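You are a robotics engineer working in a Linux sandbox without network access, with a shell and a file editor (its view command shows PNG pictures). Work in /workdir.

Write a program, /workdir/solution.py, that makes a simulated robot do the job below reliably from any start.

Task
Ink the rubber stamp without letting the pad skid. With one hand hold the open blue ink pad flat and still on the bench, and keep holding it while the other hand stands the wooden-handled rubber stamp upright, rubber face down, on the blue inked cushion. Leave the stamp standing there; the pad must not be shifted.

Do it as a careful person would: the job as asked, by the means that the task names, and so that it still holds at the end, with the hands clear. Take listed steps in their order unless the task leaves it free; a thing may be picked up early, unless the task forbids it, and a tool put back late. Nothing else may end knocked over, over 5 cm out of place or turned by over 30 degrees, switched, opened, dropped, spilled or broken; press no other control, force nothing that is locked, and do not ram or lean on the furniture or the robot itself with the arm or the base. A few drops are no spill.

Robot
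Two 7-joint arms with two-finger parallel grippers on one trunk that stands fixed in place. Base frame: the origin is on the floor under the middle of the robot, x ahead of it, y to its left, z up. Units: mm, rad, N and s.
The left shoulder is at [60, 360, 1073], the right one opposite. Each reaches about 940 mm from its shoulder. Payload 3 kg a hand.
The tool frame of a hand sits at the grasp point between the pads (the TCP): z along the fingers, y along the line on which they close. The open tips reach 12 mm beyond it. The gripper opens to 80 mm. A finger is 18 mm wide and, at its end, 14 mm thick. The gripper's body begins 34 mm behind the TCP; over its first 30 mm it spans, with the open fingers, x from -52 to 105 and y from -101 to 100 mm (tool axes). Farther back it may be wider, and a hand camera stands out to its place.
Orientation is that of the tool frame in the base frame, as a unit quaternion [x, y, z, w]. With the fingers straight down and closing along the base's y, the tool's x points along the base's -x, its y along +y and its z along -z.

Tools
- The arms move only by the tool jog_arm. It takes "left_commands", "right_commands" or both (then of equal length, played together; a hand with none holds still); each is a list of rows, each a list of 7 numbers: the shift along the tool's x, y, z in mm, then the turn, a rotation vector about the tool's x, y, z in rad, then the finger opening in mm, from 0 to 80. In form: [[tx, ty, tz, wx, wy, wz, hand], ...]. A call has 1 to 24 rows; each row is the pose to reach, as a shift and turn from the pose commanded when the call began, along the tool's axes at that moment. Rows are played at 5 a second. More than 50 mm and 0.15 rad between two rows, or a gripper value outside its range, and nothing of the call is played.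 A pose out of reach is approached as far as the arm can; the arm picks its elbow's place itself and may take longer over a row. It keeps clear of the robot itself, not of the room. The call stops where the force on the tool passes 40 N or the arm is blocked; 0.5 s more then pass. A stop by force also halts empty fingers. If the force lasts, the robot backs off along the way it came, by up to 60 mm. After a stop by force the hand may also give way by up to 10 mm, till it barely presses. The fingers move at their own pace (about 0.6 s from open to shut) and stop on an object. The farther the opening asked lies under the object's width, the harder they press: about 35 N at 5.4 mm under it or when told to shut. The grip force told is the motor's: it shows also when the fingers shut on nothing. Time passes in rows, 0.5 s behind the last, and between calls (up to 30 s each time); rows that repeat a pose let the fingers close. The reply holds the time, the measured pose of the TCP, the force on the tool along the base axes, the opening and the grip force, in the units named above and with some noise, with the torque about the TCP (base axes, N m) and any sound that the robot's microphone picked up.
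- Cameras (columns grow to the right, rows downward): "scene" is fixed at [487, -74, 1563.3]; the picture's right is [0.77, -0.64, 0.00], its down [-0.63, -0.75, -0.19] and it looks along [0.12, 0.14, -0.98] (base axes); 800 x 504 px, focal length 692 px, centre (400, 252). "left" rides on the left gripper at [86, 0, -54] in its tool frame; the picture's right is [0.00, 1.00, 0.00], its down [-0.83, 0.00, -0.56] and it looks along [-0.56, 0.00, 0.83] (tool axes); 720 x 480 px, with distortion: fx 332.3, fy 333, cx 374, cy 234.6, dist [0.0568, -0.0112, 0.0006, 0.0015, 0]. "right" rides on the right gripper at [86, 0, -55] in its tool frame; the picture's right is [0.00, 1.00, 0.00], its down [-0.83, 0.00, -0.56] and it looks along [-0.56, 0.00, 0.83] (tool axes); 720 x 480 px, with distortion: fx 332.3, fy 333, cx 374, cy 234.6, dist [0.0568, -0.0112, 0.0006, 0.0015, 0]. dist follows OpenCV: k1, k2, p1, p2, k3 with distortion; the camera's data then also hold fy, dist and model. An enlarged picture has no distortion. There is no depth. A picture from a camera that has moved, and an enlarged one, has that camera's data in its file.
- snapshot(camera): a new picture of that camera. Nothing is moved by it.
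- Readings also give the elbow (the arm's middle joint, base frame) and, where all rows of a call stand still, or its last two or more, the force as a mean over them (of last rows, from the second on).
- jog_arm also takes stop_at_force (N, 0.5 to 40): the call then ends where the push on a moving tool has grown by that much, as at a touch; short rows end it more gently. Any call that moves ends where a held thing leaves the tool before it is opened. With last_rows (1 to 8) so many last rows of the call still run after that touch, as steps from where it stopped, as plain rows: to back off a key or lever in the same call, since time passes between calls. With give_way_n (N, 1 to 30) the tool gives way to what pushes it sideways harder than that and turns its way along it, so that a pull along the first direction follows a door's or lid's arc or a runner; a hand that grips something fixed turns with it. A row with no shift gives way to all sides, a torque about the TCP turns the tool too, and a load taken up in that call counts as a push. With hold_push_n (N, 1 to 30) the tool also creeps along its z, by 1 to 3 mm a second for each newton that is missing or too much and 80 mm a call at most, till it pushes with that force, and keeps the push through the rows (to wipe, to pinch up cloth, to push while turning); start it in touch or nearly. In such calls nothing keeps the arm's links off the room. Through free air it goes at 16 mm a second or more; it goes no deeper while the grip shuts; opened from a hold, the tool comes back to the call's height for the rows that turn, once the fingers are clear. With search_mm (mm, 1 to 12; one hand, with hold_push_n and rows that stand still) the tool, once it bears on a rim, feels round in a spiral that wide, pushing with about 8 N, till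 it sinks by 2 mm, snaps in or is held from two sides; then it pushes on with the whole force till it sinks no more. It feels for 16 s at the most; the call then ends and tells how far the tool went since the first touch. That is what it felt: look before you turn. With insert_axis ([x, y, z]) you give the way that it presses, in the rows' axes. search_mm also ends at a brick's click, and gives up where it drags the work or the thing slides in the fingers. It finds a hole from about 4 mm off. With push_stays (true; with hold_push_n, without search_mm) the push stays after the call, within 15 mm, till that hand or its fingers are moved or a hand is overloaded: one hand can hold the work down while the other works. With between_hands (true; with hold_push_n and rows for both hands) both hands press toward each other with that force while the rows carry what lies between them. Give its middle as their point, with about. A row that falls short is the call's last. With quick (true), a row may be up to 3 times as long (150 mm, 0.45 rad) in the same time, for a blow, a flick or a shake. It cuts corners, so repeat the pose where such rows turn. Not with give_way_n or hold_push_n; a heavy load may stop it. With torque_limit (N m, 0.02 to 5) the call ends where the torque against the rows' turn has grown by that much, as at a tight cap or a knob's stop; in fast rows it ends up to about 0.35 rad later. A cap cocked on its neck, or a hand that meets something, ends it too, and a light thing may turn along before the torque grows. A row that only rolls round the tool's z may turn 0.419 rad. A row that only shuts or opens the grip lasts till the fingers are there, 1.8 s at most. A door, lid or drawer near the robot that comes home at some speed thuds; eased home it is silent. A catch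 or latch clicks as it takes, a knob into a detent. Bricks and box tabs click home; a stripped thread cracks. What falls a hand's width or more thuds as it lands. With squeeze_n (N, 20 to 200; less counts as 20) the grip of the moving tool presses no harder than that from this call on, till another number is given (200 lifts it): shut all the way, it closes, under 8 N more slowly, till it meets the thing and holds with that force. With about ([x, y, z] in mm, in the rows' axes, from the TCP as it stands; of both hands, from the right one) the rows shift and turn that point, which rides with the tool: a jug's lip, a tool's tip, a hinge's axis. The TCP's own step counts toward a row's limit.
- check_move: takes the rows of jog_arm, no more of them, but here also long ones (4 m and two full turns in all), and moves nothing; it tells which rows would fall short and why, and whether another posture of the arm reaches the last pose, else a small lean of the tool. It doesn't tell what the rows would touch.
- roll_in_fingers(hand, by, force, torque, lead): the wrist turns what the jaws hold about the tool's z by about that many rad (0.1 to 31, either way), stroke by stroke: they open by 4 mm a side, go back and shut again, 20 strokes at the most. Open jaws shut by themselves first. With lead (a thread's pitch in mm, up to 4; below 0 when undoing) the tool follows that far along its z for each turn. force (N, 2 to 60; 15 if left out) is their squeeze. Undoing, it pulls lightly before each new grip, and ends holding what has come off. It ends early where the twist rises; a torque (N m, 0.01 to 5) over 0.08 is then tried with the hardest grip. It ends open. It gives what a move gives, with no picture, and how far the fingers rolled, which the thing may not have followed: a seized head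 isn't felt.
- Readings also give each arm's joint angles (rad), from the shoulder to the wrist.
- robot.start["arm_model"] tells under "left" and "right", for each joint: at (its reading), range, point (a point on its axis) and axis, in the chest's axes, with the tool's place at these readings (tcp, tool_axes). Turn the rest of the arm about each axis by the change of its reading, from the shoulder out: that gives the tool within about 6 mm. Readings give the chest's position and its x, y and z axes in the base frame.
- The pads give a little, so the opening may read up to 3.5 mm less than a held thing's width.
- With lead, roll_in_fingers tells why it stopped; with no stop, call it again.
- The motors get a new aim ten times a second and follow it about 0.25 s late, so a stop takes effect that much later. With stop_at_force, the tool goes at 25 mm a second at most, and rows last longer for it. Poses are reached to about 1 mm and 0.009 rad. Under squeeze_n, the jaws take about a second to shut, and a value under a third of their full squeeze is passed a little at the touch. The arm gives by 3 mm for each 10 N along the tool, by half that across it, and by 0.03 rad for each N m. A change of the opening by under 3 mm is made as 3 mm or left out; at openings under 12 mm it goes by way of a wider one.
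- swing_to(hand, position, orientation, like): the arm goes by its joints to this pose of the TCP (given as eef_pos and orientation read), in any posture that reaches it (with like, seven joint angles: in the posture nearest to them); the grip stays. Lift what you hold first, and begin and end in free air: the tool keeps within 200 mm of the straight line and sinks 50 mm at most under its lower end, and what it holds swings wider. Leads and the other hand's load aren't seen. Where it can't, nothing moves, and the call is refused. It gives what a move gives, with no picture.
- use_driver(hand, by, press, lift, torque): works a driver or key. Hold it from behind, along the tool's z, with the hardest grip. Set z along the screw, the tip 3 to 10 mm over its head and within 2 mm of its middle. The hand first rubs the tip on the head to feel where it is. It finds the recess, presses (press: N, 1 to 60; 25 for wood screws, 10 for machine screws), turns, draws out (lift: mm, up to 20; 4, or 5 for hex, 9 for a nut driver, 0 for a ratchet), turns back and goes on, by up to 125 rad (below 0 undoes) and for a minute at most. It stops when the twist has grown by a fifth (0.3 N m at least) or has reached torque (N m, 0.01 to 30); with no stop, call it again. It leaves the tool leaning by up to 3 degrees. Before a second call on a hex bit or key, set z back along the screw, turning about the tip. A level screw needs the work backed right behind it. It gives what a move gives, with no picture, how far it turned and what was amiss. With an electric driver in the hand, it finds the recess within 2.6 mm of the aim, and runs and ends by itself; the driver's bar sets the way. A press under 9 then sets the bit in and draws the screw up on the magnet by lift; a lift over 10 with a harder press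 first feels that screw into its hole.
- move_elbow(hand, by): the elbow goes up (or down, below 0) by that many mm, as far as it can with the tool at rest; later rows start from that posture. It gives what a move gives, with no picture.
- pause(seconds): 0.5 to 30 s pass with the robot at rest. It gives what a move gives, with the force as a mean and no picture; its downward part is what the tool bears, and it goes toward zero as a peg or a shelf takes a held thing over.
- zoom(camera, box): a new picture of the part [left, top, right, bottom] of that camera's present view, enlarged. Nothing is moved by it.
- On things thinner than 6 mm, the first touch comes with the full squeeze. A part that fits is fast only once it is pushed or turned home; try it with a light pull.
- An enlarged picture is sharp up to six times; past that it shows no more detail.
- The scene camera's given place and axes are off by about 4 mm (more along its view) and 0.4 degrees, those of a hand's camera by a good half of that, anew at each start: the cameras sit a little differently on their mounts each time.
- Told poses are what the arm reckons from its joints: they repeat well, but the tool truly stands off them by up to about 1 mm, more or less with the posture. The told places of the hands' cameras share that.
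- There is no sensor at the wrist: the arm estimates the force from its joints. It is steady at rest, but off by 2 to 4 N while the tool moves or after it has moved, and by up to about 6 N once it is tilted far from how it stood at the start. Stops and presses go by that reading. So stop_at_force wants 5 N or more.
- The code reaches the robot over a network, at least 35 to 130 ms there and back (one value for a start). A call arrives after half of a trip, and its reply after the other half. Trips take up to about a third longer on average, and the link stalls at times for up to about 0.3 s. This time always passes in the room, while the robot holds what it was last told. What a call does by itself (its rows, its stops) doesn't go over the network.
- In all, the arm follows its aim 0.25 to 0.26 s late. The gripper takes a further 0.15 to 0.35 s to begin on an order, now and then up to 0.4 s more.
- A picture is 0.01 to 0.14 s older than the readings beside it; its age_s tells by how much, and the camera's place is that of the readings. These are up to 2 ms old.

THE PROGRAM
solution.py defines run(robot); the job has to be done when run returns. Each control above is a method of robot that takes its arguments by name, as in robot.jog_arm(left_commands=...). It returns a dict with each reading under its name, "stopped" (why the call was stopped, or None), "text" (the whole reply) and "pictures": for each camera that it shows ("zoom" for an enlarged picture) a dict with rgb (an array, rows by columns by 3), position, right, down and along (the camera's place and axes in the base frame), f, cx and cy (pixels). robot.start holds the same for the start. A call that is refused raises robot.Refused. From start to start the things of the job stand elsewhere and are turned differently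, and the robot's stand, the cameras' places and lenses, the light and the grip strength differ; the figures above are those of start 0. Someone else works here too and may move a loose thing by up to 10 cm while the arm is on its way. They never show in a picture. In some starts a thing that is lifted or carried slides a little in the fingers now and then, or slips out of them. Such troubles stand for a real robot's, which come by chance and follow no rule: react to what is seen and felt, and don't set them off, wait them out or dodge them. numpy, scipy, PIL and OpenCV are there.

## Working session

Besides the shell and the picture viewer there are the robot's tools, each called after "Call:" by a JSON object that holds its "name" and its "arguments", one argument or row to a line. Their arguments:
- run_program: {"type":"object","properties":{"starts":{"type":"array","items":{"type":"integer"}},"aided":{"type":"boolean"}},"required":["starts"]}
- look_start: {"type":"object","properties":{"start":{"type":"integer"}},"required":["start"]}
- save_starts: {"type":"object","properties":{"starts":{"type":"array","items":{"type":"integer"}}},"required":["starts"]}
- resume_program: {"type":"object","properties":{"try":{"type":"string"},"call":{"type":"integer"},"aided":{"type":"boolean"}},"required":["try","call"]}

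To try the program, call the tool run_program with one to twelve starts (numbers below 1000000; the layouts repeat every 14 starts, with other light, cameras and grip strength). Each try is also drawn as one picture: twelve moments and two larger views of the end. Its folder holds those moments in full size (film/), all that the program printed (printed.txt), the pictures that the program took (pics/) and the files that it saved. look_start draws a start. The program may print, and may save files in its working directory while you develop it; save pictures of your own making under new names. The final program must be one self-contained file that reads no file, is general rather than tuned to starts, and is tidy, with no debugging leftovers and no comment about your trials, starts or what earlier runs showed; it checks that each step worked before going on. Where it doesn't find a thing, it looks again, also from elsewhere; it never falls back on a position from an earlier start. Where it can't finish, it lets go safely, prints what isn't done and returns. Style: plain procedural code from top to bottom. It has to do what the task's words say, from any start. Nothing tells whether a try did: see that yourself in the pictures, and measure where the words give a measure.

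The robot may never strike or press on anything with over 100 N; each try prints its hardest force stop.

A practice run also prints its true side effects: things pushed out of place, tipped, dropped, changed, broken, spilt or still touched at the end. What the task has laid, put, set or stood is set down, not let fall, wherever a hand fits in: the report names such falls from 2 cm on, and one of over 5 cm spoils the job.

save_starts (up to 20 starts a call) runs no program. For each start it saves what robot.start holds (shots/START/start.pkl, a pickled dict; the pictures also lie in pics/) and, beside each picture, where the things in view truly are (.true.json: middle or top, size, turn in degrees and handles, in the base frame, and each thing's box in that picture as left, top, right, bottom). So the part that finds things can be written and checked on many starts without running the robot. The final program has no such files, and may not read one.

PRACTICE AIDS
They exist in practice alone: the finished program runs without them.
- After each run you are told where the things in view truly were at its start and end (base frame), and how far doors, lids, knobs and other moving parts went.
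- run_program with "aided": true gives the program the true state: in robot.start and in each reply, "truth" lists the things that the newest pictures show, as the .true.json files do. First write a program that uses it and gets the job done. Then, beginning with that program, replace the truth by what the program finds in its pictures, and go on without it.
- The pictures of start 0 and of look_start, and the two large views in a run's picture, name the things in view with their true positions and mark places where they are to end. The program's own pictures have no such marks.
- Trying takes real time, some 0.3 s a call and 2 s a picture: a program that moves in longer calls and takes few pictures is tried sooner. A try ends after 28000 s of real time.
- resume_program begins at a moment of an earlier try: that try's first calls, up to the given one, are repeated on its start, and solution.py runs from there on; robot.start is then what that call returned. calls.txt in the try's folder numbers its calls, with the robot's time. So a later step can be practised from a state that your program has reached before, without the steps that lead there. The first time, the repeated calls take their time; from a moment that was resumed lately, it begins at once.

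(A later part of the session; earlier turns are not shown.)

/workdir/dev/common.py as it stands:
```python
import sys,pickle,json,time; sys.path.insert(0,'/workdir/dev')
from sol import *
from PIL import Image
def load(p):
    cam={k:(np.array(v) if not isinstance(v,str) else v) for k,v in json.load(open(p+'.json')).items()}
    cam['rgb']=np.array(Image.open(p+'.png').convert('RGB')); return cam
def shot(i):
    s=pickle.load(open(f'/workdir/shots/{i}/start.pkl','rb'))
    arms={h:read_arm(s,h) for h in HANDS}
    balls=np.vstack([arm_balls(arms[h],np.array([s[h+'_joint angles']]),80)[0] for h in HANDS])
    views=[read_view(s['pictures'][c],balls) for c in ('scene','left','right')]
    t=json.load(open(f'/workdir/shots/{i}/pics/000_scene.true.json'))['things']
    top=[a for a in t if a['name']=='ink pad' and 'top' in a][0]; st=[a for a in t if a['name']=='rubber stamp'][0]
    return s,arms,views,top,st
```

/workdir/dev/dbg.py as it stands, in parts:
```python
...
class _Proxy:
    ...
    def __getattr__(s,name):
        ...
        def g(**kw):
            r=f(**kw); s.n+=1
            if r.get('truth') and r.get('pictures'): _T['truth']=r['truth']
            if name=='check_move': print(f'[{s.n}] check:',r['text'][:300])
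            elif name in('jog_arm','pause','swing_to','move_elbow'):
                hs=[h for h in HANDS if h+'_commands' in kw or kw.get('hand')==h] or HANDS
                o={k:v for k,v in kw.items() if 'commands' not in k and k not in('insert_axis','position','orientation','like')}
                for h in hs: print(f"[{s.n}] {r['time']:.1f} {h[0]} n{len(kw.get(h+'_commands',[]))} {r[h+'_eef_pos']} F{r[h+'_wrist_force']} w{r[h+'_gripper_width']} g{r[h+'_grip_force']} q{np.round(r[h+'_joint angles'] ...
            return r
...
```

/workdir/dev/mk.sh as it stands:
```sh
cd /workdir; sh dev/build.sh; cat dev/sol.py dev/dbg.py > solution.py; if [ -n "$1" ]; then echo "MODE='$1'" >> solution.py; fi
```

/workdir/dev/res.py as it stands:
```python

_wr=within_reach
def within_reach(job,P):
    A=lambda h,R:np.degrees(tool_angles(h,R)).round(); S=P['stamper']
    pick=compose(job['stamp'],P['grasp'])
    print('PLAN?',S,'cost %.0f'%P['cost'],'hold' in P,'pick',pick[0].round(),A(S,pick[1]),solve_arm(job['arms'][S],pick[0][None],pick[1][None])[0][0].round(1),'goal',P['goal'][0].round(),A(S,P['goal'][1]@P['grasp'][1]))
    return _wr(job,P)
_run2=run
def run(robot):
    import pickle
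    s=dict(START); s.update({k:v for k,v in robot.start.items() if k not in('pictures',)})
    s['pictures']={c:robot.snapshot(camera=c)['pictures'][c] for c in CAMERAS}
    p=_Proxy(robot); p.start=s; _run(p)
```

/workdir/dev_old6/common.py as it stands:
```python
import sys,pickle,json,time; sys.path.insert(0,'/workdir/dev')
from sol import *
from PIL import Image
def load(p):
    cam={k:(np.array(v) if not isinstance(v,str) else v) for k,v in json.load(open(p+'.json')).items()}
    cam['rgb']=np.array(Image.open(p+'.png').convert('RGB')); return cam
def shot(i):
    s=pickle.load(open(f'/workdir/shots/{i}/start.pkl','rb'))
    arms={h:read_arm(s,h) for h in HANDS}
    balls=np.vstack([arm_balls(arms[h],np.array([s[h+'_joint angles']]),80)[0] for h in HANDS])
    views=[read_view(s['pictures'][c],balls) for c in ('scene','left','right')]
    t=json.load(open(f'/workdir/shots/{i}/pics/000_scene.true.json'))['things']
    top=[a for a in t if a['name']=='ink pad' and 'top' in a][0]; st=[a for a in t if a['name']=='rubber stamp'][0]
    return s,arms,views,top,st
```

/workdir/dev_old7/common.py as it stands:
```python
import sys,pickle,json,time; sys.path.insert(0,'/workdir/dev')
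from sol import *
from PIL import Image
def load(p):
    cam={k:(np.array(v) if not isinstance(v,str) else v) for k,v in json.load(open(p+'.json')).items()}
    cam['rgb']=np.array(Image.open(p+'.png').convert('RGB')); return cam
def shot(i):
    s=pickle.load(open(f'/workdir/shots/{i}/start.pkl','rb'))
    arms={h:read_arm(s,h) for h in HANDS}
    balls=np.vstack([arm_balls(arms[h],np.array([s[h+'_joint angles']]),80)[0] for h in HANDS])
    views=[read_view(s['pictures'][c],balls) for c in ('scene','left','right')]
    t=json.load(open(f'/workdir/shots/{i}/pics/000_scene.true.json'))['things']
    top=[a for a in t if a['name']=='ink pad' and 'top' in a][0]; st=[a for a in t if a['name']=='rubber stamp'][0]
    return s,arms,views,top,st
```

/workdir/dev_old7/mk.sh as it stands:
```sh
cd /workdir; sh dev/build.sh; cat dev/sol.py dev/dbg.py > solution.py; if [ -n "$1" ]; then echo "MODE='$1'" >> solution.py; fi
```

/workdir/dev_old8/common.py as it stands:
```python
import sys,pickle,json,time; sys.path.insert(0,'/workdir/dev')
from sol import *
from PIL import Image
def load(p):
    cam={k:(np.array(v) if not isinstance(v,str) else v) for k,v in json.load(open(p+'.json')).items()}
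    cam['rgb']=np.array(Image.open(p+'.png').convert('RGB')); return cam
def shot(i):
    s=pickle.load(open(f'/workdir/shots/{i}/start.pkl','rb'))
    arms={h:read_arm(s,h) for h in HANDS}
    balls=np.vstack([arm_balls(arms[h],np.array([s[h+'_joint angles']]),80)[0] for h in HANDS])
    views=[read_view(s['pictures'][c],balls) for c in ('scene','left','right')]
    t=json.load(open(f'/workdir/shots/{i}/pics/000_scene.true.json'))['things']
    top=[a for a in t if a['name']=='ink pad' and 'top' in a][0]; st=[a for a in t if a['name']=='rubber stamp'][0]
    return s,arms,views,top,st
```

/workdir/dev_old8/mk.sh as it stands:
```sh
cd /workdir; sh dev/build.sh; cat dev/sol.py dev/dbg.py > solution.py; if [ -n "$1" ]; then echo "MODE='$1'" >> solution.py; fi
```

View /workdir/runs/043_start143/film.png

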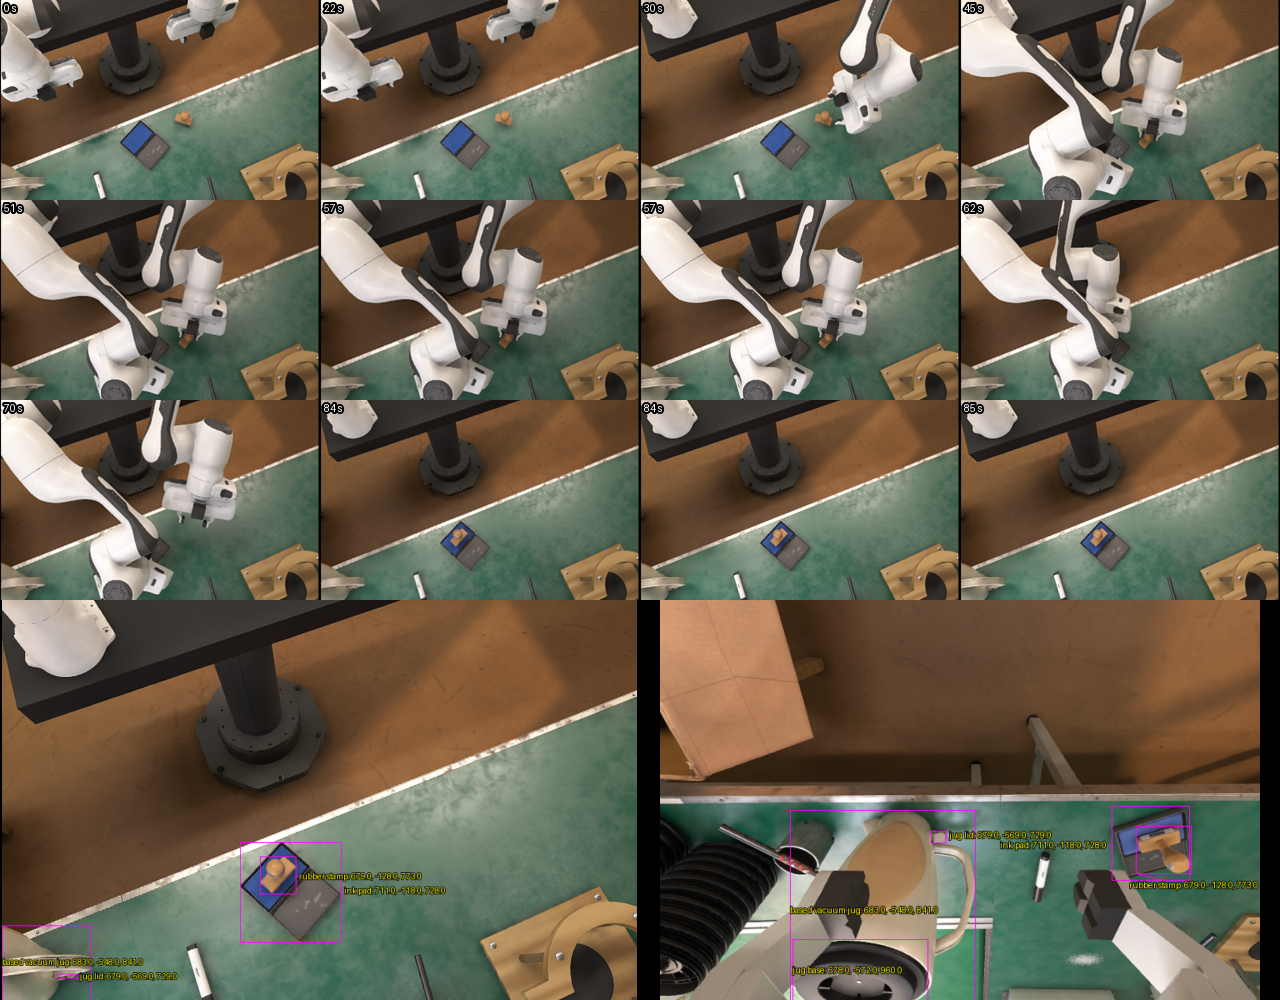

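```bash
cd /workdir; cp solution.py dev/final_v1.py; sed -i "s/('| other F%s press %s'%(r\[other(h)+'_wrist_force'\]/('| other %s F%s press %s'%(r[other(h)+'_eef_pos'],r[other(h)+'_wrist_force']/" dev/dbg.py; grep -c "| other %s F" dev/dbg.py; sh dev/mk.sh
```

```text
1
```

Call:
{"name": "run_program", "arguments": {
  "starts": [143,129,124,137],
  "aided": true
}}

```text
start 143: the program ran to its end; ended at 82 s after 37 calls; force stops 0; side effects: none; picture: runs/044_start143/film.png
truly, at the start (base frame, mm): ink pad middle [709.0, -118.0, 728.0], turned -64.0 degrees; rubber stamp middle [678.0, 46.0, 759.0], turned -131.0 degrees; ink pad top [676.0, -134.0, 734.0], turned -64.0 degrees; based vacuum jug middle [683.0, -548.0, 841.0], turned 78.0 degrees; marker pen middle [800.0, -310.0, 729.0], turned 0.0 degrees; jug lid middle [679.0, -569.0, 729.0], turned to 0.0 degrees (shut 0.0, open 70.0)
truly, at the end (base frame, mm): ink pad middle [710.0, -118.0, 728.0], turned -64.0 degrees; rubber stamp middle [678.0, -128.0, 773.0], turned -64.0 degrees; ink pad top [678.0, -134.0, 734.0], turned -64.0 degrees; jug base middle [678.0, -572.0, 960.0], turned 78.0 degrees; based vacuum jug middle [683.0, -548.0, 841.0], turned 78.0 degrees; jug lid middle [679.0, -569.0, 729.0], turned to 0.0 degrees (shut 0.0, open 70.0)
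truly, parts that move: jug lid turns from 0 (shut) to 70 (open) degrees: 0 at the start, 0 to 0 on the way, 0 at the end
Done: the stamp stands on the cushion.

start 129: the program ran to its end; ended at 77 s after 36 calls; force stops 0; side effects: none; picture: runs/044_start129/film.png
truly, at the start (base frame, mm): ink pad middle [709.0, -118.0, 728.0], turned -64.0 degrees; rubber stamp middle [678.0, 46.0, 759.0], turned -131.0 degrees; ink pad top [676.0, -134.0, 734.0], turned -64.0 degrees; based vacuum jug middle [683.0, -548.0, 841.0], turned 78.0 degrees; marker pen middle [800.0, -310.0, 729.0], turned 0.0 degrees; jug lid middle [679.0, -569.0, 729.0], turned to 0.0 degrees (shut 0.0, open 70.0)
truly, at the end (base frame, mm): ink pad middle [710.0, -118.0, 728.0], turned -64.0 degrees; rubber stamp middle [678.0, -133.0, 773.0], turned -64.0 degrees; ink pad top [678.0, -134.0, 734.0], turned -64.0 degrees; jug base middle [678.0, -572.0, 960.0], turned 78.0 degrees; based vacuum jug middle [683.0, -548.0, 841.0], turned 78.0 degrees; jug lid middle [679.0, -569.0, 729.0], turned to 0.0 degrees (shut 0.0, open 70.0)
truly, parts that move: jug lid turns from 0 (shut) to 70 (open) degrees: 0 at the start, 0 to 0 on the way, 0 at the end
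Done: the stamp stands on the cushion.

start 124: the program ran to its end; ended at 119 s after 52 calls; force stops 0; side effects: none; picture: runs/044_start124/film.png
truly, at the start (base frame, mm): ink pad middle [792.0, -76.0, 728.0], turned 86.0 degrees; rubber stamp middle [619.0, 197.0, 759.0], turned 3.0 degrees; ink pad top [828.0, -78.0, 734.0], turned 86.0 degrees; jug base middle [628.0, -522.0, 960.0], turned 78.0 degrees; marker pen middle [750.0, -260.0, 729.0], turned 0.0 degrees; based vacuum jug middle [633.0, -498.0, 841.0], turned 78.0 degrees; jug lid middle [629.0, -519.0, 729.0], turned to 0.0 degrees (shut 0.0, open 70.0)
truly, at the end (base frame, mm): ink pad middle [793.0, -77.0, 728.0], turned 87.0 degrees; rubber stamp middle [829.0, -88.0, 773.0], turned 80.0 degrees; ink pad top [829.0, -79.0, 734.0], turned 87.0 degrees; jug base middle [628.0, -522.0, 960.0], turned 78.0 degrees; based vacuum jug middle [633.0, -498.0, 841.0], turned 78.0 degrees; jug lid middle [629.0, -519.0, 729.0], turned to 0.0 degrees (shut 0.0, open 70.0); socket wrench middle [638.0, -688.0, 756.0], turned -136.0 degrees
truly, parts that move: jug lid turns from 0 (shut) to 70 (open) degrees: 0 at the start, 0 to 0 on the way, 0 at the end
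Setback: the stamp isn't between the fingers
Done: the stamp stands on the cushion.

start 137: the program ran to its end; ended at 92 s after 38 calls; force stops 0; side effects: none; picture: runs/044_start137/film.png
truly, at the start (base frame, mm): ink pad middle [646.0, -117.0, 728.0], turned 104.0 degrees; rubber stamp middle [739.0, 348.0, 759.0], turned -138.0 degrees; ink pad top [681.0, -109.0, 734.0], turned 104.0 degrees; marker pen middle [750.0, -260.0, 729.0], turned 0.0 degrees; based vacuum jug middle [633.0, -498.0, 841.0], turned 78.0 degrees; jug lid middle [629.0, -519.0, 729.0], turned to 0.0 degrees (shut 0.0, open 70.0)
truly, at the end (base frame, mm): ink pad middle [647.0, -117.0, 728.0], turned 104.0 degrees; rubber stamp middle [681.0, -109.0, 773.0], turned 104.0 degrees; ink pad top [682.0, -108.0, 734.0], turned 104.0 degrees; jug base middle [628.0, -522.0, 960.0], turned 78.0 degrees; based vacuum jug middle [633.0, -498.0, 841.0], turned 78.0 degrees; jug lid middle [629.0, -519.0, 729.0], turned to 0.0 degrees (shut 0.0, open 70.0); socket wrench middle [638.0, -688.0, 756.0], turned -136.0 degrees
truly, parts that move: jug lid turns from 0 (shut) to 70 (open) degrees: 0 at the start, 0 to 0 on the way, 0 at the end
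Done: the stamp stands on the cushion.
```

```bash
cd /workdir; cp dev/final_v1.py solution.py; for s in 143 129 124 137; do echo == $s; grep "^PLAN" runs/044_start$s/log.txt | tail -1; grep -v "fit" runs/044_start$s/log.txt | grep -B2 -A10 hold_push | sed 's/ q\[[^]]*\]//' | cut -c1-190; done; cd dev; python t23.py 044; grep -A14 '"ink pad"' ../runs/044_start143/pics/000_scene.true.json | head -30
```

```text
== 143
PLAN left cost 77 pick [-102.   38.    0.] set [-34.  38.   0.] hold [131.  24.  -0.] [38. 73. 18.] goal [-10.   0.  14.] aside [ 85. 147.   0.] bench 716.6
[17] 50.4 r n2 [756.3 -131.3 757.1] F[2.0 -3.1 0.6] w0.0 g18.1    
[18] 52.9 r n14 [756.7 -131.6 738.7] F[1.0 -2.5 1.6] w0.0 g18.3 {'stop_at_force': 5} stopped in row 9 (right hand): the force on the tool changed by as much as   
[19] 55.1 r n8 [757.8 -131.2 738.7] F[1.1 -2.2 8.2] w0.0 g18.1 {'hold_push_n': 8, 'push_stays': True}   
[24] 59.0 l n12 [667.9 -117.4 808.3] F[-2.9 3.2 0.3] w30.2 g23.1   | other [757.9, -131.3, 738.7] F[1.3, -2.1, 8.2] press 8 
[27] 61.1 l n2 [673.9 -124.5 806.8] F[-2.1 2.5 -0.1] w30.2 g23.4   | other [757.9, -131.3, 738.7] F[0.8, -2.6, 8.5] press 8 
[28] 63.8 l n14 [673.9 -124.6 790.4] F[-2.3 2.4 1.5] w30.2 g22.8 {'stop_at_force': 5} stopped in row 10 (left hand): the force on the tool changed by as much as  | other [757.9, -131.3, 738.
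[29] 65.4 l n3 [673.8 -124.7 790.6] F[-2.4 2.2 1.6] w56.2 g0.2   | other [757.9, -131.4, 738.7] F[1.2, -2.5, 8.1] press 8 
[30] 69.0 l n15 [727.9 39.2 893.6] F[-1.8 2.4 0.1] w56.2 g0.0   | other [757.9, -131.4, 738.7] F[0.6, -2.8, 9.0] press 8 
[31] 72.6 l n15 [427.3 447.5 1052.0] F[-0.1 -0.1 0.5] w80.0 g0.0   | other [757.9, -131.5, 738.7] F[0.5, -3.8, 8.7] press 8 
[32] 74.6 l n0 [429.3 449.8 1050.2] F[1.0 -0.3 1.7] w80.0 g0.0 {'hand': 'left'}  | other [757.9, -131.5, 738.7] F[0.8, -2.7, 8.6] press 8 
[33] 76.4 r n6 [756.6 -131.5 859.7] F[1.4 -2.2 -0.3] w0.0 g18.5    
[34] 81.6 r n23 [429.9 -450.7 1050.7] F[2.3 -1.8 -0.4] w80.0 g0.1    
Done: the stamp stands on the cushion.
== 129
PLAN right cost 60 pick [-9. 20.  0.] set [56. 20.  0.] hold [-94.  24.   0.] [-37.  88.  18.] goal [ 0.  0. 14.] aside [  60. -104.    0.] bench 717.7
[18] 47.0 l n2 [738.6 -64.1 757.8] F[-0.3 0.0 0.3] w0.0 g21.1    
[19] 49.6 l n14 [739.5 -64.3 738.8] F[-0.3 0.9 0.7] w0.0 g20.3 {'stop_at_force': 5} stopped in row 10 (left hand): the force on the tool changed by as much as   
[20] 51.8 l n8 [739.7 -64.3 738.7] F[-1.3 0.9 7.6] w0.0 g20.7 {'hold_push_n': 8, 'push_stays': True}   
[23] 55.2 r n9 [678.1 -132.0 810.0] F[0.7 0.7 0.4] w29.6 g30.8   | other [739.8, -64.2, 738.7] F[-0.6, 0.4, 7.4] press 8 
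[26] 57.2 r n2 [678.5 -131.7 809.5] F[0.5 0.1 0.7] w29.6 g30.7   | other [739.8, -64.2, 738.7] F[-1.2, 1.4, 7.9] press 8 
[27] 60.0 r n14 [678.7 -131.7 792.1] F[1.3 0.7 2.7] w29.6 g31.2 {'stop_at_force': 5} stopped in row 11 (right hand): the force on the tool changed by as much as | other [739.9, -64.1, 738.7]
[28] 61.6 r n3 [678.6 -131.7 792.3] F[1.5 0.6 2.5] w55.5 g0.0   | other [739.9, -64.1, 738.7] F[-0.8, 1.0, 7.7] press 8 
[29] 64.6 r n12 [724.9 -242.4 900.6] F[1.4 2.6 1.8] w55.5 g0.0   | other [739.9, -64.1, 738.7] F[-1.2, 1.6, 8.0] press 8 
[30] 67.6 r n12 [430.1 -449.9 1050.2] F[0.8 0.3 1.1] w79.4 g0.0   | other [740.4, -63.9, 738.6] F[-1.7, 1.0, 8.2] press 8 
[31] 69.7 r n0 [429.8 -449.9 1050.2] F[0.7 0.0 0.0] w79.4 g0.1 {'hand': 'right'}  | other [740.4, -63.9, 738.6] F[-1.5, 0.7, 8.1] press 8 
[32] 71.6 l n6 [739.0 -63.6 857.9] F[0.5 1.2 -1.5] w0.0 g21.3    
[33] 76.5 l n18 [429.6 449.8 1048.5] F[0.5 -0.6 -0.1] w80.2 g0.0    
Done: the stamp stands on the cushion.
== 124
PLAN right cost 73 pick [156.   0. -20.] set [161.   0. -20.] hold [-49.  24.   0.] [36. 89. 18.] goal [-10.   0.  14.] aside [ -60. -104.    0.] bench 717.2
[34] 88.0 l n2 [743.9 -40.6 759.2] F[0.1 0.3 0.7] w0.0 g26.6    
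[35] 90.8 l n14 [744.0 -40.6 739.3] F[-0.6 0.3 1.4] w0.0 g26.6 {'stop_at_force': 5} stopped in row 11 (left hand): the force on the tool changed by as much as   
[36] 93.0 l n8 [744.3 -40.8 739.2] F[-0.9 0.8 8.5] w0.0 g26.7 {'hold_push_n': 8, 'push_stays': True}   
[39] 96.5 r n9 [825.0 -89.2 819.4] F[-1.3 3.0 0.3] w29.6 g34.3   | other [744.4, -40.9, 739.2] F[-0.5, 0.1, 8.3] press 8 
[42] 98.3 r n2 [826.6 -89.8 818.1] F[-1.2 2.5 -0.3] w29.6 g33.8   | other [744.4, -40.9, 739.2] F[-0.5, 0.7, 9.0] press 8 
[43] 100.8 r n14 [826.4 -89.9 802.3] F[-1.4 0.3 0.2] w29.6 g33.7 {'stop_at_force': 5} stopped in row 9 (right hand): the force on the tool changed by as much as  | other [744.4, -40.9, 739.2
[44] 102.6 r n3 [826.3 -89.9 802.5] F[-1.3 0.5 0.2] w55.7 g0.0   | other [744.4, -40.9, 739.2] F[-0.3, 0.6, 8.3] press 8 
[45] 105.6 r n12 [764.1 -207.7 903.3] F[1.2 2.2 -1.1] w55.7 g0.0   | other [744.5, -40.9, 739.2] F[-0.1, 0.6, 8.5] press 8 
[46] 111.0 r n24 [467.6 -423.1 1036.3] F[1.2 0.6 -1.4] w79.5 g0.0   | other [744.5, -40.9, 739.2] F[-0.9, 0.3, 9.3] press 8 
[47] 112.2 r n3 [430.9 -450.2 1049.8] F[-0.8 0.4 -1.6] w79.5 g0.1   | other [744.5, -40.9, 739.2] F[0.5, 0.5, 7.6] press 8 
[48] 114.0 l n6 [744.0 -40.0 859.8] F[0.4 0.8 -0.2] w0.0 g26.4    
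[49] 118.3 l n18 [425.9 448.1 1048.8] F[1.2 1.2 0.5] w79.5 g0.1    
Done: the stamp stands on the cushion.
== 137
PLAN left cost 74 pick [-50.  20.  20.] set [-166.   20.   20.] hold [-1. 15.  0.] [-32.  89.  17.] goal [ 0.  0. 14.] aside [  0. 120.   0.] bench 724.9
[19] 54.6 r n14 [604.4 -162.1 737.8] F[-1.6 1.9 2.7] w0.0 g31.8 {'stop_at_force': 5} stopped in row 8 (right hand): the force on the tool changed by as much as   
[20] 55.9 r n14 [604.4 -162.1 737.8] F[-1.9 1.6 3.1] w0.0 g31.6 {'stop_at_force': 5} stopped in row 3 (right hand): the force on the tool changed by as much as   
[21] 58.1 r n8 [604.8 -161.9 737.7] F[-3.0 0.9 7.3] w0.0 g31.4 {'hold_push_n': 8, 'push_stays': True}   
[24] 61.5 l n9 [680.8 -109.7 808.5] F[-1.3 -0.9 -1.4] w29.0 g41.1   | other [604.8, -161.9, 737.6] F[-2.1, 2.6, 9.2] press 8 
[27] 63.5 l n2 [681.2 -110.8 808.2] F[-1.6 -0.9 1.5] w29.0 g41.3   | other [604.8, -162.0, 737.6] F[-1.7, 2.1, 8.6] press 8 
[28] 66.4 l n14 [681.3 -110.6 789.9] F[-2.3 -0.8 1.4] w29.0 g40.7 {'stop_at_force': 5} stopped in row 11 (left hand): the force on the tool changed by as much as  | other [604.9, -162.0, 737
[29] 68.0 l n3 [680.8 -110.8 790.1] F[-1.7 -0.8 0.7] w56.3 g0.1   | other [604.9, -162.0, 737.6] F[-1.8, 1.9, 8.7] press 8 
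[30] 71.8 l n12 [694.5 22.5 895.9] F[-2.7 -0.6 -0.8] w56.3 g0.1   | other [604.9, -162.1, 737.6] F[-1.9, 2.0, 8.7] press 8 
[31] 77.2 l n24 [490.5 353.3 1016.0] F[0.3 0.5 -0.4] w80.1 g0.0   | other [604.8, -161.9, 737.6] F[-1.0, 0.0, 8.9] press 8 
[32] 79.4 l n7 [429.8 450.0 1049.2] F[1.2 0.9 -0.6] w80.1 g0.0   | other [604.8, -162.1, 737.7] F[-0.5, 1.7, 7.1] press 8 
[33] 85.7 l n0 [430.3 449.9 1049.8] F[-1.5 0.2 -0.8] w80.1 g0.1 {'hand': 'left'}  | other [605.0, -162.1, 737.6] F[-1.8, 0.9, 9.3] press 8 
[34] 87.5 r n6 [604.4 -162.1 860.2] F[-1.5 0.6 -0.2] w0.0 g32.2    
[35] 91.1 r n11 [431.2 -449.2 1050.3] F[-1.1 1.5 0.7] w80.1 g0.0    
044_start124 (0.92, 'cushion', array([-0.4, -0.8]), 'lid', array([-0.4, -0.8]), 'mid 0.9', 'turn -0.0') 
044_start129 (0.91, 'cushion', array([0.6, 1.1]), 'lid', array([0.5, 1.1]), 'mid 1.2', 'turn -0.1') 
044_start137 (0.88, 'cushion', array([ 0.5, -0.6]), 'lid', array([ 0.3, -0.6]), 'mid 0.7', 'turn -0.2') 
044_start143 (0.97, 'cushion', array([0.6, 1.1]), 'lid', array([0.7, 1.1]), 'mid 1.3', 'turn 0.1') grep: ../runs/044_start143/pics/000_scene.true.json: No such file or directory
```

```bash
cd /workdir; cmp solution.py dev/final_v1.py && cmp solution.py runs/043_start147/solution.py && echo same
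```

```text
same
```

Call:
{"name": "run_program", "arguments": {
  "starts": [148,149,150,151,152,153,154,155,156,157,158,159]
}}

```text
start 148: the program ran to its end; ended at 113 s after 53 calls; force stops 0; side effects: none; picture: runs/045_start148/film.png
truly, at the start (base frame, mm): ink pad middle [837.0, -14.0, 728.0], turned 21.0 degrees; rubber stamp middle [748.0, 164.0, 759.0], turned 130.0 degrees; ink pad top [850.0, -48.0, 734.0], turned 21.0 degrees; jug base middle [728.0, -522.0, 960.0], turned 78.0 degrees; based vacuum jug middle [733.0, -498.0, 841.0], turned 78.0 degrees; marker pen middle [850.0, -260.0, 729.0], turned 0.0 degrees
truly, at the end (base frame, mm): ink pad middle [838.0, -15.0, 728.0], turned 21.0 degrees; rubber stamp middle [846.0, -52.0, 773.0], turned -161.0 degrees; ink pad top [851.0, -48.0, 734.0], turned 21.0 degrees; jug base middle [728.0, -522.0, 960.0], turned 78.0 degrees; based vacuum jug middle [733.0, -498.0, 841.0], turned 78.0 degrees; jug lid middle [729.0, -519.0, 729.0], turned to 0.0 degrees (shut 0.0, open 70.0)
truly, parts that move: jug lid turns from 0 (shut) to 70 (open) degrees: 0 at the start, 0 to 0 on the way, 0 at the end
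Setback: the stamp isn't between the fingers
Done: the stamp stands on the cushion.

start 149: the program ran to its end; ended at 134 s after 69 calls; force stops 0; side effects: none; picture: runs/045_start149/film.png
truly, at the start (base frame, mm): ink pad middle [729.0, -18.0, 728.0], turned 107.0 degrees; rubber stamp middle [681.0, 209.0, 759.0], turned 120.0 degrees; ink pad top [764.0, -7.0, 734.0], turned 107.0 degrees; marker pen middle [800.0, -260.0, 729.0], turned 0.0 degrees; based vacuum jug middle [683.0, -498.0, 841.0], turned 78.0 degrees; jug lid middle [679.0, -519.0, 729.0], turned to 0.0 degrees (shut 0.0, open 70.0)
truly, at the end (base frame, mm): ink pad middle [729.0, -19.0, 728.0], turned 107.0 degrees; rubber stamp middle [764.0, -7.0, 773.0], turned 108.0 degrees; ink pad top [763.0, -8.0, 734.0], turned 107.0 degrees; jug base middle [678.0, -522.0, 960.0], turned 78.0 degrees; based vacuum jug middle [683.0, -498.0, 841.0], turned 78.0 degrees; jug lid middle [679.0, -519.0, 729.0], turned to 0.0 degrees (shut 0.0, open 70.0)
truly, parts that move: jug lid turns from 0 (shut) to 70 (open) degrees: 0 at the start, 0 to 0 on the way, 0 at the end
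Setback: the stamp isn't between the fingers
Done: the stamp stands on the cushion.

start 150: the program ran to its end; ended at 83 s after 42 calls; force stops 0; side effects: none; picture: runs/045_start150/film.png
truly, at the start (base frame, mm): ink pad middle [731.0, 178.0, 728.0], turned -93.0 degrees; rubber stamp middle [596.0, 242.0, 759.0], turned -70.0 degrees; ink pad top [695.0, 180.0, 734.0], turned -93.0 degrees; marker pen middle [750.0, -210.0, 729.0], turned 0.0 degrees; socket wrench middle [950.0, 110.0, 756.0], turned -10.0 degrees
truly, at the end (base frame, mm): ink pad middle [731.0, 178.0, 728.0], turned -93.0 degrees; rubber stamp middle [698.0, 178.0, 773.0], turned -93.0 degrees; ink pad top [695.0, 180.0, 734.0], turned -93.0 degrees; jug base middle [628.0, -472.0, 960.0], turned 78.0 degrees; based vacuum jug middle [633.0, -448.0, 841.0], turned 78.0 degrees; jug lid middle [629.0, -469.0, 729.0], turned to 0.0 degrees (shut 0.0, open 70.0); socket wrench middle [638.0, -638.0, 756.0], turned -136.0 degrees
truly, parts that move: jug lid turns from 0 (shut) to 70 (open) degrees: 0 at the start, 0 to 0 on the way, 0 at the end
Done: the stamp stands on the cushion.

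start 151: the program ran to its end; ended at 485 s after 170 calls; force stops 0; side effects: none; picture: runs/045_start151/film.png
truly, at the start (base frame, mm): ink pad middle [646.0, -117.0, 728.0], turned 104.0 degrees; rubber stamp middle [739.0, 348.0, 759.0], turned -138.0 degrees; ink pad top [681.0, -108.0, 734.0], turned 104.0 degrees; marker pen middle [750.0, -260.0, 729.0], turned 0.0 degrees; based vacuum jug middle [633.0, -498.0, 841.0], turned 78.0 degrees; jug lid middle [629.0, -519.0, 729.0], turned to 0.0 degrees (shut 0.0, open 70.0)
truly, at the end (base frame, mm): ink pad middle [646.0, -117.0, 728.0], turned 104.0 degrees; rubber stamp middle [680.0, -108.0, 773.0], turned -78.0 degrees; ink pad top [681.0, -109.0, 734.0], turned 104.0 degrees; jug base middle [628.0, -522.0, 960.0], turned 78.0 degrees; based vacuum jug middle [633.0, -498.0, 841.0], turned 78.0 degrees; jug lid middle [629.0, -519.0, 729.0], turned to 0.0 degrees (shut 0.0, open 70.0); socket wrench middle [638.0, -688.0, 756.0], turned -136.0 degrees
truly, parts that move: jug lid turns from 0 (shut) to 70 (open) degrees: 0 at the start, 0 to 0 on the way, 0 at the end
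Setback: the stamp isn't between the fingers
Setback: the stamp isn't where it was
Setback: the stamp isn't between the fingers
Setback: the stamp isn't between the fingers
Setback: the stamp isn't between the fingers
Setback: the stamp isn't between the fingers
Setback: the stamp isn't between the fingers
Done: the stamp stands on the cushion.

start 152: the program ran to its end; ended at 206 s after 78 calls; force stops 0; side effects: none; picture: runs/045_start152/film.png
truly, at the start (base frame, mm): ink pad middle [792.0, -76.0, 728.0], turned 86.0 degrees; rubber stamp middle [619.0, 197.0, 759.0], turned 3.0 degrees; ink pad top [828.0, -78.0, 734.0], turned 86.0 degrees; marker pen middle [750.0, -260.0, 729.0], turned 0.0 degrees; based vacuum jug middle [633.0, -498.0, 841.0], turned 78.0 degrees
truly, at the end (base frame, mm): ink pad middle [791.0, -79.0, 728.0], turned 88.0 degrees; rubber stamp middle [826.0, -92.0, 773.0], turned 83.0 degrees; ink pad top [827.0, -80.0, 734.0], turned 88.0 degrees; jug base middle [628.0, -522.0, 960.0], turned 78.0 degrees; based vacuum jug middle [633.0, -498.0, 841.0], turned 78.0 degrees; jug lid middle [629.0, -519.0, 729.0], turned to 0.0 degrees (shut 0.0, open 70.0); socket wrench middle [638.0, -688.0, 756.0], turned -136.0 degrees
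truly, parts that move: jug lid turns from 0 (shut) to 70 (open) degrees: 0 at the start, 0 to 0 on the way, 0 at the end
Setback: the stamp isn't between the fingers
Done: the stamp stands on the cushion.

start 153: the program ran to its end; ended at 396 s after 162 calls; force stops 1, the hardest at 40 N; side effects: jug in hand was pushed out of place; picture: runs/045_start153/film.png
truly, at the start (base frame, mm): ink pad middle [714.0, -38.0, 728.0], turned 34.0 degrees; rubber stamp middle [725.0, 104.0, 759.0], turned 11.0 degrees; ink pad top [735.0, -68.0, 734.0], turned 34.0 degrees; jug base middle [728.0, -522.0, 960.0], turned 78.0 degrees; based vacuum jug middle [733.0, -498.0, 841.0], turned 78.0 degrees; jug lid middle [729.0, -519.0, 729.0], turned to 0.0 degrees (shut 0.0, open 70.0); marker pen middle [850.0, -260.0, 729.0], turned 0.0 degrees; socket wrench middle [738.0, -688.0, 756.0], turned -136.0 degrees
truly, at the end (base frame, mm): ink pad middle [714.0, -40.0, 728.0], turned 34.0 degrees; rubber stamp middle [731.0, -67.0, 773.0], turned -147.0 degrees; ink pad top [734.0, -70.0, 734.0], turned 34.0 degrees; jug base middle [703.0, -602.0, 960.0], turned 88.0 degrees; based vacuum jug middle [704.0, -577.0, 841.0], turned 88.0 degrees; jug lid middle [703.0, -599.0, 729.0], turned to 0.0 degrees (shut 0.0, open 70.0)
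truly, parts that move: jug lid turns from 0 (shut) to 70 (open) degrees: 0 at the start, 0 to 0 on the way, 0 at the end
Setback: the stamp isn't between the fingers
Setback: the stamp isn't where it was
Setback: the stamp isn't between the fingers
Done: the stamp stands on the cushion.

start 154: the program ran to its end; ended at 73 s after 38 calls; force stops 0; side effects: none; picture: runs/045_start154/film.png
truly, at the start (base frame, mm): ink pad middle [605.0, 35.0, 728.0], turned 11.0 degrees; rubber stamp middle [762.0, 11.0, 759.0], turned 49.0 degrees; ink pad top [612.0, -1.0, 734.0], turned 11.0 degrees; marker pen middle [750.0, -260.0, 729.0], turned 0.0 degrees; based vacuum jug middle [633.0, -498.0, 841.0], turned 78.0 degrees; jug lid middle [629.0, -519.0, 729.0], turned to 0.0 degrees (shut 0.0, open 70.0)
truly, at the end (base frame, mm): ink pad middle [605.0, 35.0, 728.0], turned 12.0 degrees; rubber stamp middle [614.0, 0.0, 773.0], turned 11.0 degrees; ink pad top [612.0, 0.0, 734.0], turned 12.0 degrees; jug base middle [628.0, -522.0, 960.0], turned 78.0 degrees; based vacuum jug middle [633.0, -498.0, 841.0], turned 78.0 degrees; jug lid middle [629.0, -519.0, 729.0], turned to 0.0 degrees (shut 0.0, open 70.0); socket wrench middle [638.0, -688.0, 756.0], turned -136.0 degrees
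truly, parts that move: jug lid turns from 0 (shut) to 70 (open) degrees: 0 at the start, 0 to 0 on the way, 0 at the end
Done: the stamp stands on the cushion.

start 155: the program ran to its end; ended at 121 s after 52 calls; force stops 0; side effects: none; picture: runs/045_start155/film.png
truly, at the start (base frame, mm): ink pad middle [715.0, 26.0, 728.0], turned 88.0 degrees; rubber stamp middle [726.0, 158.0, 759.0], turned 64.0 degrees; ink pad top [751.0, 25.0, 734.0], turned 88.0 degrees; marker pen middle [850.0, -260.0, 729.0], turned 0.0 degrees; based vacuum jug middle [733.0, -498.0, 841.0], turned 78.0 degrees; jug lid middle [729.0, -519.0, 729.0], turned to 0.0 degrees (shut 0.0, open 70.0)
truly, at the end (base frame, mm): ink pad middle [715.0, 26.0, 728.0], turned 88.0 degrees; rubber stamp middle [751.0, 33.0, 773.0], turned 89.0 degrees; ink pad top [751.0, 25.0, 734.0], turned 88.0 degrees; jug base middle [728.0, -522.0, 960.0], turned 78.0 degrees; based vacuum jug middle [733.0, -498.0, 841.0], turned 78.0 degrees; jug lid middle [729.0, -519.0, 729.0], turned to 0.0 degrees (shut 0.0, open 70.0)
truly, parts that move: jug lid turns from 0 (shut) to 70 (open) degrees: 0 at the start, 0 to 0 on the way, 0 at the end
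Setback: the stamp isn't between the fingers
Done: the stamp stands on the cushion.

start 156: the program ran to its end; ended at 72 s after 38 calls; force stops 0; side effects: none; picture: runs/045_start156/film.png
truly, at the start (base frame, mm): ink pad middle [790.0, -49.0, 728.0], turned -89.0 degrees; rubber stamp middle [706.0, 73.0, 759.0], turned -74.0 degrees; ink pad top [754.0, -49.0, 734.0], turned -89.0 degrees; marker pen middle [800.0, -310.0, 729.0], turned 0.0 degrees; based vacuum jug middle [683.0, -548.0, 841.0], turned 78.0 degrees; jug lid middle [679.0, -569.0, 729.0], turned to 0.0 degrees (shut 0.0, open 70.0)
truly, at the end (base frame, mm): ink pad middle [792.0, -49.0, 728.0], turned -90.0 degrees; rubber stamp middle [755.0, -40.0, 773.0], turned -89.0 degrees; ink pad top [756.0, -49.0, 734.0], turned -90.0 degrees; jug base middle [678.0, -572.0, 960.0], turned 78.0 degrees; based vacuum jug middle [683.0, -548.0, 841.0], turned 78.0 degrees; jug lid middle [679.0, -569.0, 729.0], turned to 0.0 degrees (shut 0.0, open 70.0)
truly, parts that move: jug lid turns from 0 (shut) to 70 (open) degrees: 0 at the start, 0 to 0 on the way, 0 at the end
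Done: the stamp stands on the cushion.

start 157: the program ran to its end; ended at 78 s after 37 calls; force stops 0; side effects: none; picture: runs/045_start157/film.png
truly, at the start (base frame, mm): ink pad middle [709.0, -118.0, 728.0], turned -64.0 degrees; rubber stamp middle [678.0, 46.0, 759.0], turned -131.0 degrees; ink pad top [676.0, -134.0, 734.0], turned -64.0 degrees; marker pen middle [800.0, -310.0, 729.0], turned 0.0 degrees; based vacuum jug middle [683.0, -548.0, 841.0], turned 78.0 degrees; socket wrench middle [1000.0, 10.0, 756.0], turned -10.0 degrees; jug lid middle [679.0, -569.0, 729.0], turned to 0.0 degrees (shut 0.0, open 70.0)
truly, at the end (base frame, mm): ink pad middle [709.0, -117.0, 728.0], turned -63.0 degrees; rubber stamp middle [676.0, -132.0, 773.0], turned -62.0 degrees; ink pad top [677.0, -134.0, 734.0], turned -63.0 degrees; jug base middle [678.0, -572.0, 960.0], turned 78.0 degrees; based vacuum jug middle [683.0, -548.0, 841.0], turned 78.0 degrees; jug lid middle [679.0, -569.0, 729.0], turned to 0.0 degrees (shut 0.0, open 70.0)
truly, parts that move: jug lid turns from 0 (shut) to 70 (open) degrees: 0 at the start, 0 to 0 on the way, 0 at the end
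Done: the stamp stands on the cushion.

start 158: the program ran to its end; ended at 116 s after 59 calls; force stops 0; side effects: none; picture: runs/045_start158/film.png
truly, at the start (base frame, mm): ink pad middle [710.0, -72.0, 728.0], turned -23.0 degrees; rubber stamp middle [647.0, 147.0, 759.0], turned 170.0 degrees; ink pad top [696.0, -105.0, 734.0], turned -23.0 degrees; based vacuum jug middle [633.0, -498.0, 841.0], turned 78.0 degrees; marker pen middle [750.0, -260.0, 729.0], turned 0.0 degrees; jug lid middle [629.0, -519.0, 729.0], turned to 0.0 degrees (shut 0.0, open 70.0); socket wrench middle [950.0, 60.0, 756.0], turned -10.0 degrees
truly, at the end (base frame, mm): ink pad middle [711.0, -73.0, 728.0], turned -23.0 degrees; rubber stamp middle [694.0, -103.0, 773.0], turned 150.0 degrees; ink pad top [697.0, -106.0, 734.0], turned -23.0 degrees; jug base middle [628.0, -522.0, 960.0], turned 78.0 degrees; based vacuum jug middle [633.0, -498.0, 841.0], turned 78.0 degrees; jug lid middle [629.0, -519.0, 729.0], turned to 0.0 degrees (shut 0.0, open 70.0); socket wrench middle [638.0, -688.0, 756.0], turned -136.0 degrees
truly, parts that move: jug lid turns from 0 (shut) to 70 (open) degrees: 0 at the start, 0 to 0 on the way, 0 at the end
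Setback: the stamp has turned in the fingers
Done: the stamp stands on the cushion.

start 159: the program ran to its end; ended at 141 s after 71 calls; force stops 0; side effects: none; picture: runs/045_start159/film.png
truly, at the start (base frame, mm): ink pad middle [770.0, -71.0, 728.0], turned 114.0 degrees; rubber stamp middle [760.0, 218.0, 759.0], turned 158.0 degrees; ink pad top [803.0, -57.0, 734.0], turned 114.0 degrees; marker pen middle [800.0, -310.0, 729.0], turned 0.0 degrees; based vacuum jug middle [683.0, -548.0, 841.0], turned 78.0 degrees; baseless vacuum jug middle [992.0, 542.0, 841.0], turned 30.0 degrees; jug lid middle [679.0, -569.0, 729.0], turned to 0.0 degrees (shut 0.0, open 70.0)
truly, at the end (base frame, mm): ink pad middle [772.0, -70.0, 728.0], turned 114.0 degrees; rubber stamp middle [804.0, -51.0, 773.0], turned 117.0 degrees; ink pad top [805.0, -56.0, 734.0], turned 114.0 degrees; jug base middle [678.0, -572.0, 960.0], turned 78.0 degrees; based vacuum jug middle [683.0, -548.0, 841.0], turned 78.0 degrees; jug lid middle [679.0, -569.0, 729.0], turned to 0.0 degrees (shut 0.0, open 70.0)
truly, parts that move: jug lid turns from 0 (shut) to 70 (open) degrees: 0 at the start, 0 to 0 on the way, 0 at the end
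Setback: the stamp isn't between the fingers
Done: the stamp stands on the cushion.
```

View /workdir/runs/045_start153/film.png

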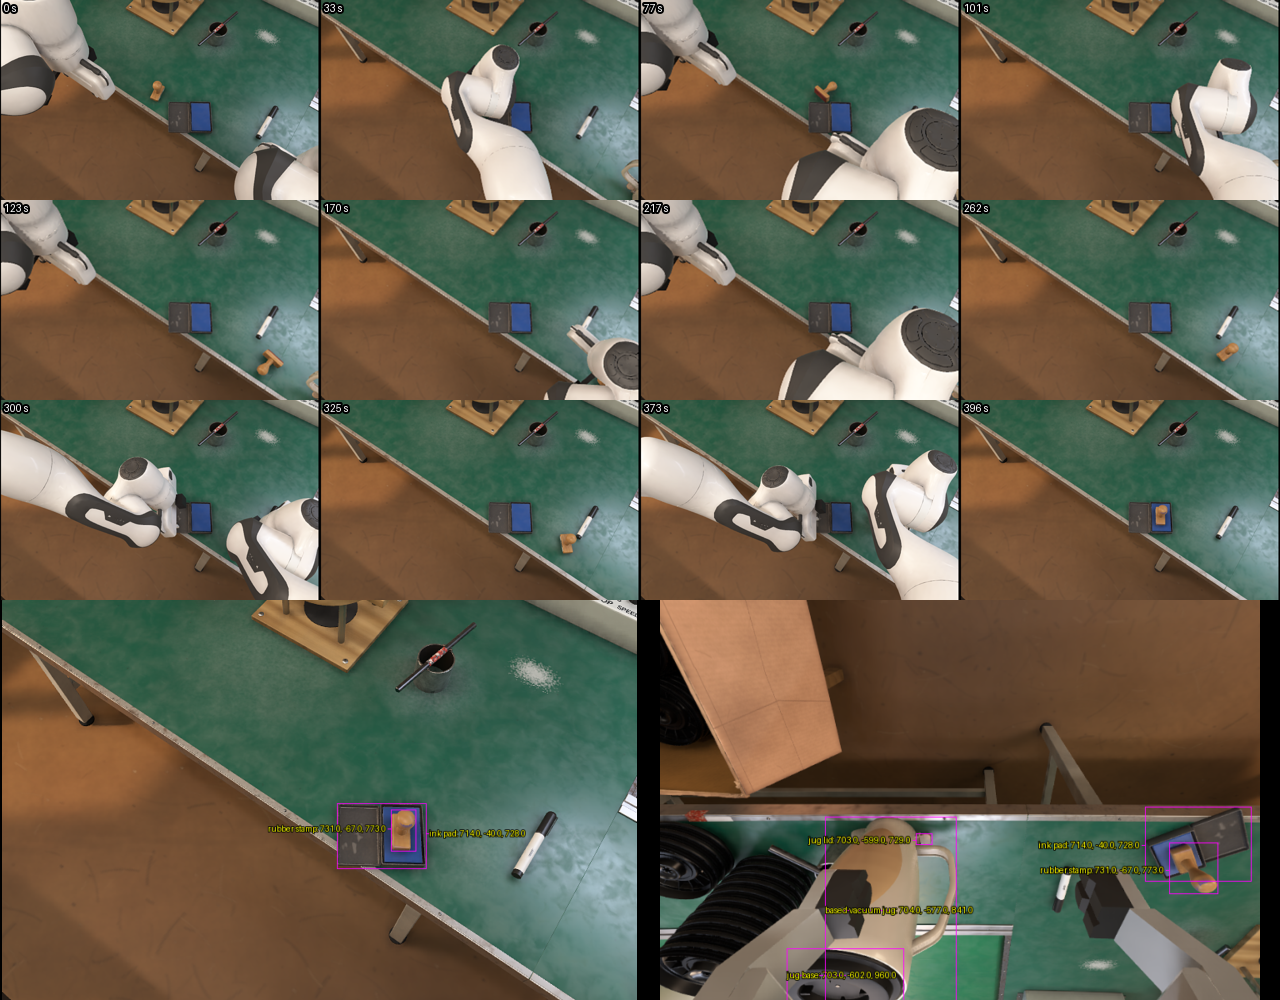

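```bash
cd /workdir; cat runs/045_start153/calls.txt | awk '{printf "%s:%s:%s ",$1,$2,substr($4,1,4)}'; echo; ls runs/045_start153/pics | grep png | tr '\n' ' '; cat dev/mkres.sh
```

```text
1:20.2:chec 2:22.6:jog_ 3:26.8:jog_ 4:26.9:snap 5:30.2:jog_ 6:30.3:snap 7:31.4:jog_ 8:33.4:jog_ 9:34.8:jog_ 10:36.0:jog_ 11:37.9:jog_ 12:41.9:jog_ 13:42.0:snap 14:42.1:snap 15:42.3:snap 16:48.4:jog_ 17:50.4:jog_ 18:50.5:snap 19:50.7:snap 20:77.0:chec 21:77.2:chec 22:77.3:chec 23:77.4:chec 24:79.4:jog_ 25:84.8:jog_ 26:87.0:jog_ 27:87.2:snap 28:90.5:jog_ 29:90.6:snap 30:92.0:jog_ 31:93.6:jog_ 32:95.2:jog_ 33:100.6:jog_ 34:103.0:jog_ 35:104.2:jog_ 36:104.4:snap 37:105.9:jog_ 38:106.0:snap 39:109.5:jog_ 40:111.3:jog_ 41:113.1:jog_ 42:115.9:jog_ 43:116.0:snap 44:116.2:snap 45:116.3:snap 46:123.3:jog_ 47:126.1:jog_ 48:126.2:snap 49:126.3:snap 50:140.3:chec 51:161.4:chec 52:164.1:jog_ 53:167.5:jog_ 54:167.6:snap 55:169.9:jog_ 56:172.3:jog_ 57:172.4:snap 58:172.6:snap 59:172.7:snap 60:180.6:jog_ 61:182.8:jog_ 62:182.9:snap 63:183.1:snap 64:200.4:chec 65:217.4:chec 66:220.2:jog_ 67:225.6:jog_ 68:227.9:jog_ 69:228.0:snap 70:231.1:jog_ 71:231.2:snap 72:232.3:jog_ 73:233.6:jog_ 74:235.2:jog_ 75:237.6:jog_ 76:243.0:jog_ 77:244.5:jog_ 78:244.6:snap 79:246.1:jog_ 80:246.2:snap 81:249.3:jog_ 82:250.9:jog_ 83:252.8:jog_ 84:257.0:jog_ 85:262.3:swin 86:262.4:snap 87:262.6:snap 88:262.7:snap 89:279.8:chec 90:283.0:jog_ 91:283.1:snap 92:286.5:jog_ 93:286.6:snap 94:287.6:jog_ 95:289.5:jog_ 96:290.9:jog_ 97:293.3:jog_ 98:297.1:jog_ 99:297.2:snap 100:299.6:jog_ 101:299.7:snap 102:299.9:snap 103:300.1:snap 104:302.5:jog_ 105:302.6:snap 106:302.7:snap 107:302.9:snap 108:304.3:jog_ 109:306.7:jog_ 110:308.1:jog_ 111:310.3:jog_ 112:310.4:snap 113:311.0:snap 114:311.1:snap 115:311.3:snap 116:313.1:jog_ 117:315.3:jog_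 118:318.6:jog_ 119:320.4:jog_ 120:324.4:jog_ 121:324.5:snap 122:324.7:snap 123:324.9:snap 124:341.1:chec 125:346.3:jog_ 126:346.4:snap 127:349.8:jog_ 128:349.9:snap 129:351.0:jog_ 130:353.2:jog_ 131:354.6:jog_ 132:356.0:jog_ 133:360.0:jog_ 134:360.1:snap 135:361.9:jog_ 136:362.1:snap 137:362.6:snap 138:362.7:snap 139:365.6:jog_ 140:365.7:snap 141:365.8:snap 142:366.0:snap 143:367.4:jog_ 144:369.8:jog_ 145:372.0:jog_ 146:372.1:snap 147:372.6:snap 148:372.8:snap 149:372.9:snap 150:375.8:jog_ 151:375.9:snap 152:376.4:snap 153:377.9:jog_ 154:380.4:jog_ 155:382.0:jog_ 156:385.2:jog_ 157:389.8:jog_ 158:391.6:jog_ 159:395.6:jog_ 160:395.7:snap 161:395.9:snap 162:396.1:snap 
000_left.png 000_right.png 000_scene.png 006_right.png 008_right.png 017_scene.png 018_left.png 019_right.png 023_left.png 024_right.png 034_right.png 037_right.png 045_right.png 048_right.png 054_scene.png 055_left.png 056_right.png 060_left.png 061_right.png 068_right.png 072_scene.png 073_left.png 074_right.png 078_left.png 079_right.png 087_right.png 090_right.png 098_right.png 100_right.png 107_scene.png 108_left.png 109_right.png 113_right.png 115_right.png 122_left.png 124_left.png 125_right.png 126_scene.png 128_left.png 129_right.png 130_scene.png 135_right.png 136_right.png 137_left.png 138_scene.png 144_scene.png 145_left.png 146_right.png 150_right.png 152_right.png 158_left.png 160_left.png 161_right.png 162_scene.png 164_left.png 165_right.png 166_scene.png 170_right.png 171_right.png 172_left.png 173_scene.png 175_right.png 176_right.png 185_scene.png 186_left.png 187_right.png cd /workdir; sh dev/mk.sh; python3 - $1 >> solution.py <<'F'
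import pickle,sys,numpy as np
s=pickle.load(open(f'/workdir/shots/{sys.argv[1]}/start.pkl','rb'))
def L(v): return {k:L(x) for k,x in v.items()} if isinstance(v,dict) else np.asarray(v).tolist()
print('START=',{k:L(s[k]) for k in('arm_model','chest position','chest axes')})
F
cat dev/res.py >> solution.py
```

Call:
{"name": "save_starts", "arguments": {
  "starts": [153,151,152]
}}

```text
shots/153: start.pkl, pics/000_scene.true.json, pics/000_right.true.json, pics/000_left.true.json
shots/151: start.pkl, pics/000_scene.true.json, pics/000_right.true.json, pics/000_left.true.json
shots/152: start.pkl, pics/000_scene.true.json, pics/000_right.true.json, pics/000_left.true.json
```

```bash
cd /workdir; python - <<'E'
from PIL import Image,ImageDraw
import json
names='017_scene 019_right 024_right 054_scene 056_right 061_right 068_right 072_scene 074_right 087_right 107_scene 109_right'.split()
W=Image.new('RGB',(1600,1050))
for i,n in enumerate(names):
    im=Image.open(f'runs/045_start153/pics/{n}.png').convert('RGB').resize((400,262)); j=json.load(open(f'runs/045_start153/pics/{n}.json'))
    ImageDraw.Draw(im).text((3,3),n+' '+str([round(x) for x in j['position']]),fill='yellow'); W.paste(im,(i%4*400,i//4*262))
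W.crop((0,0,1600,786)).save('pics/a.png')
E
```

```text
(no output)
```

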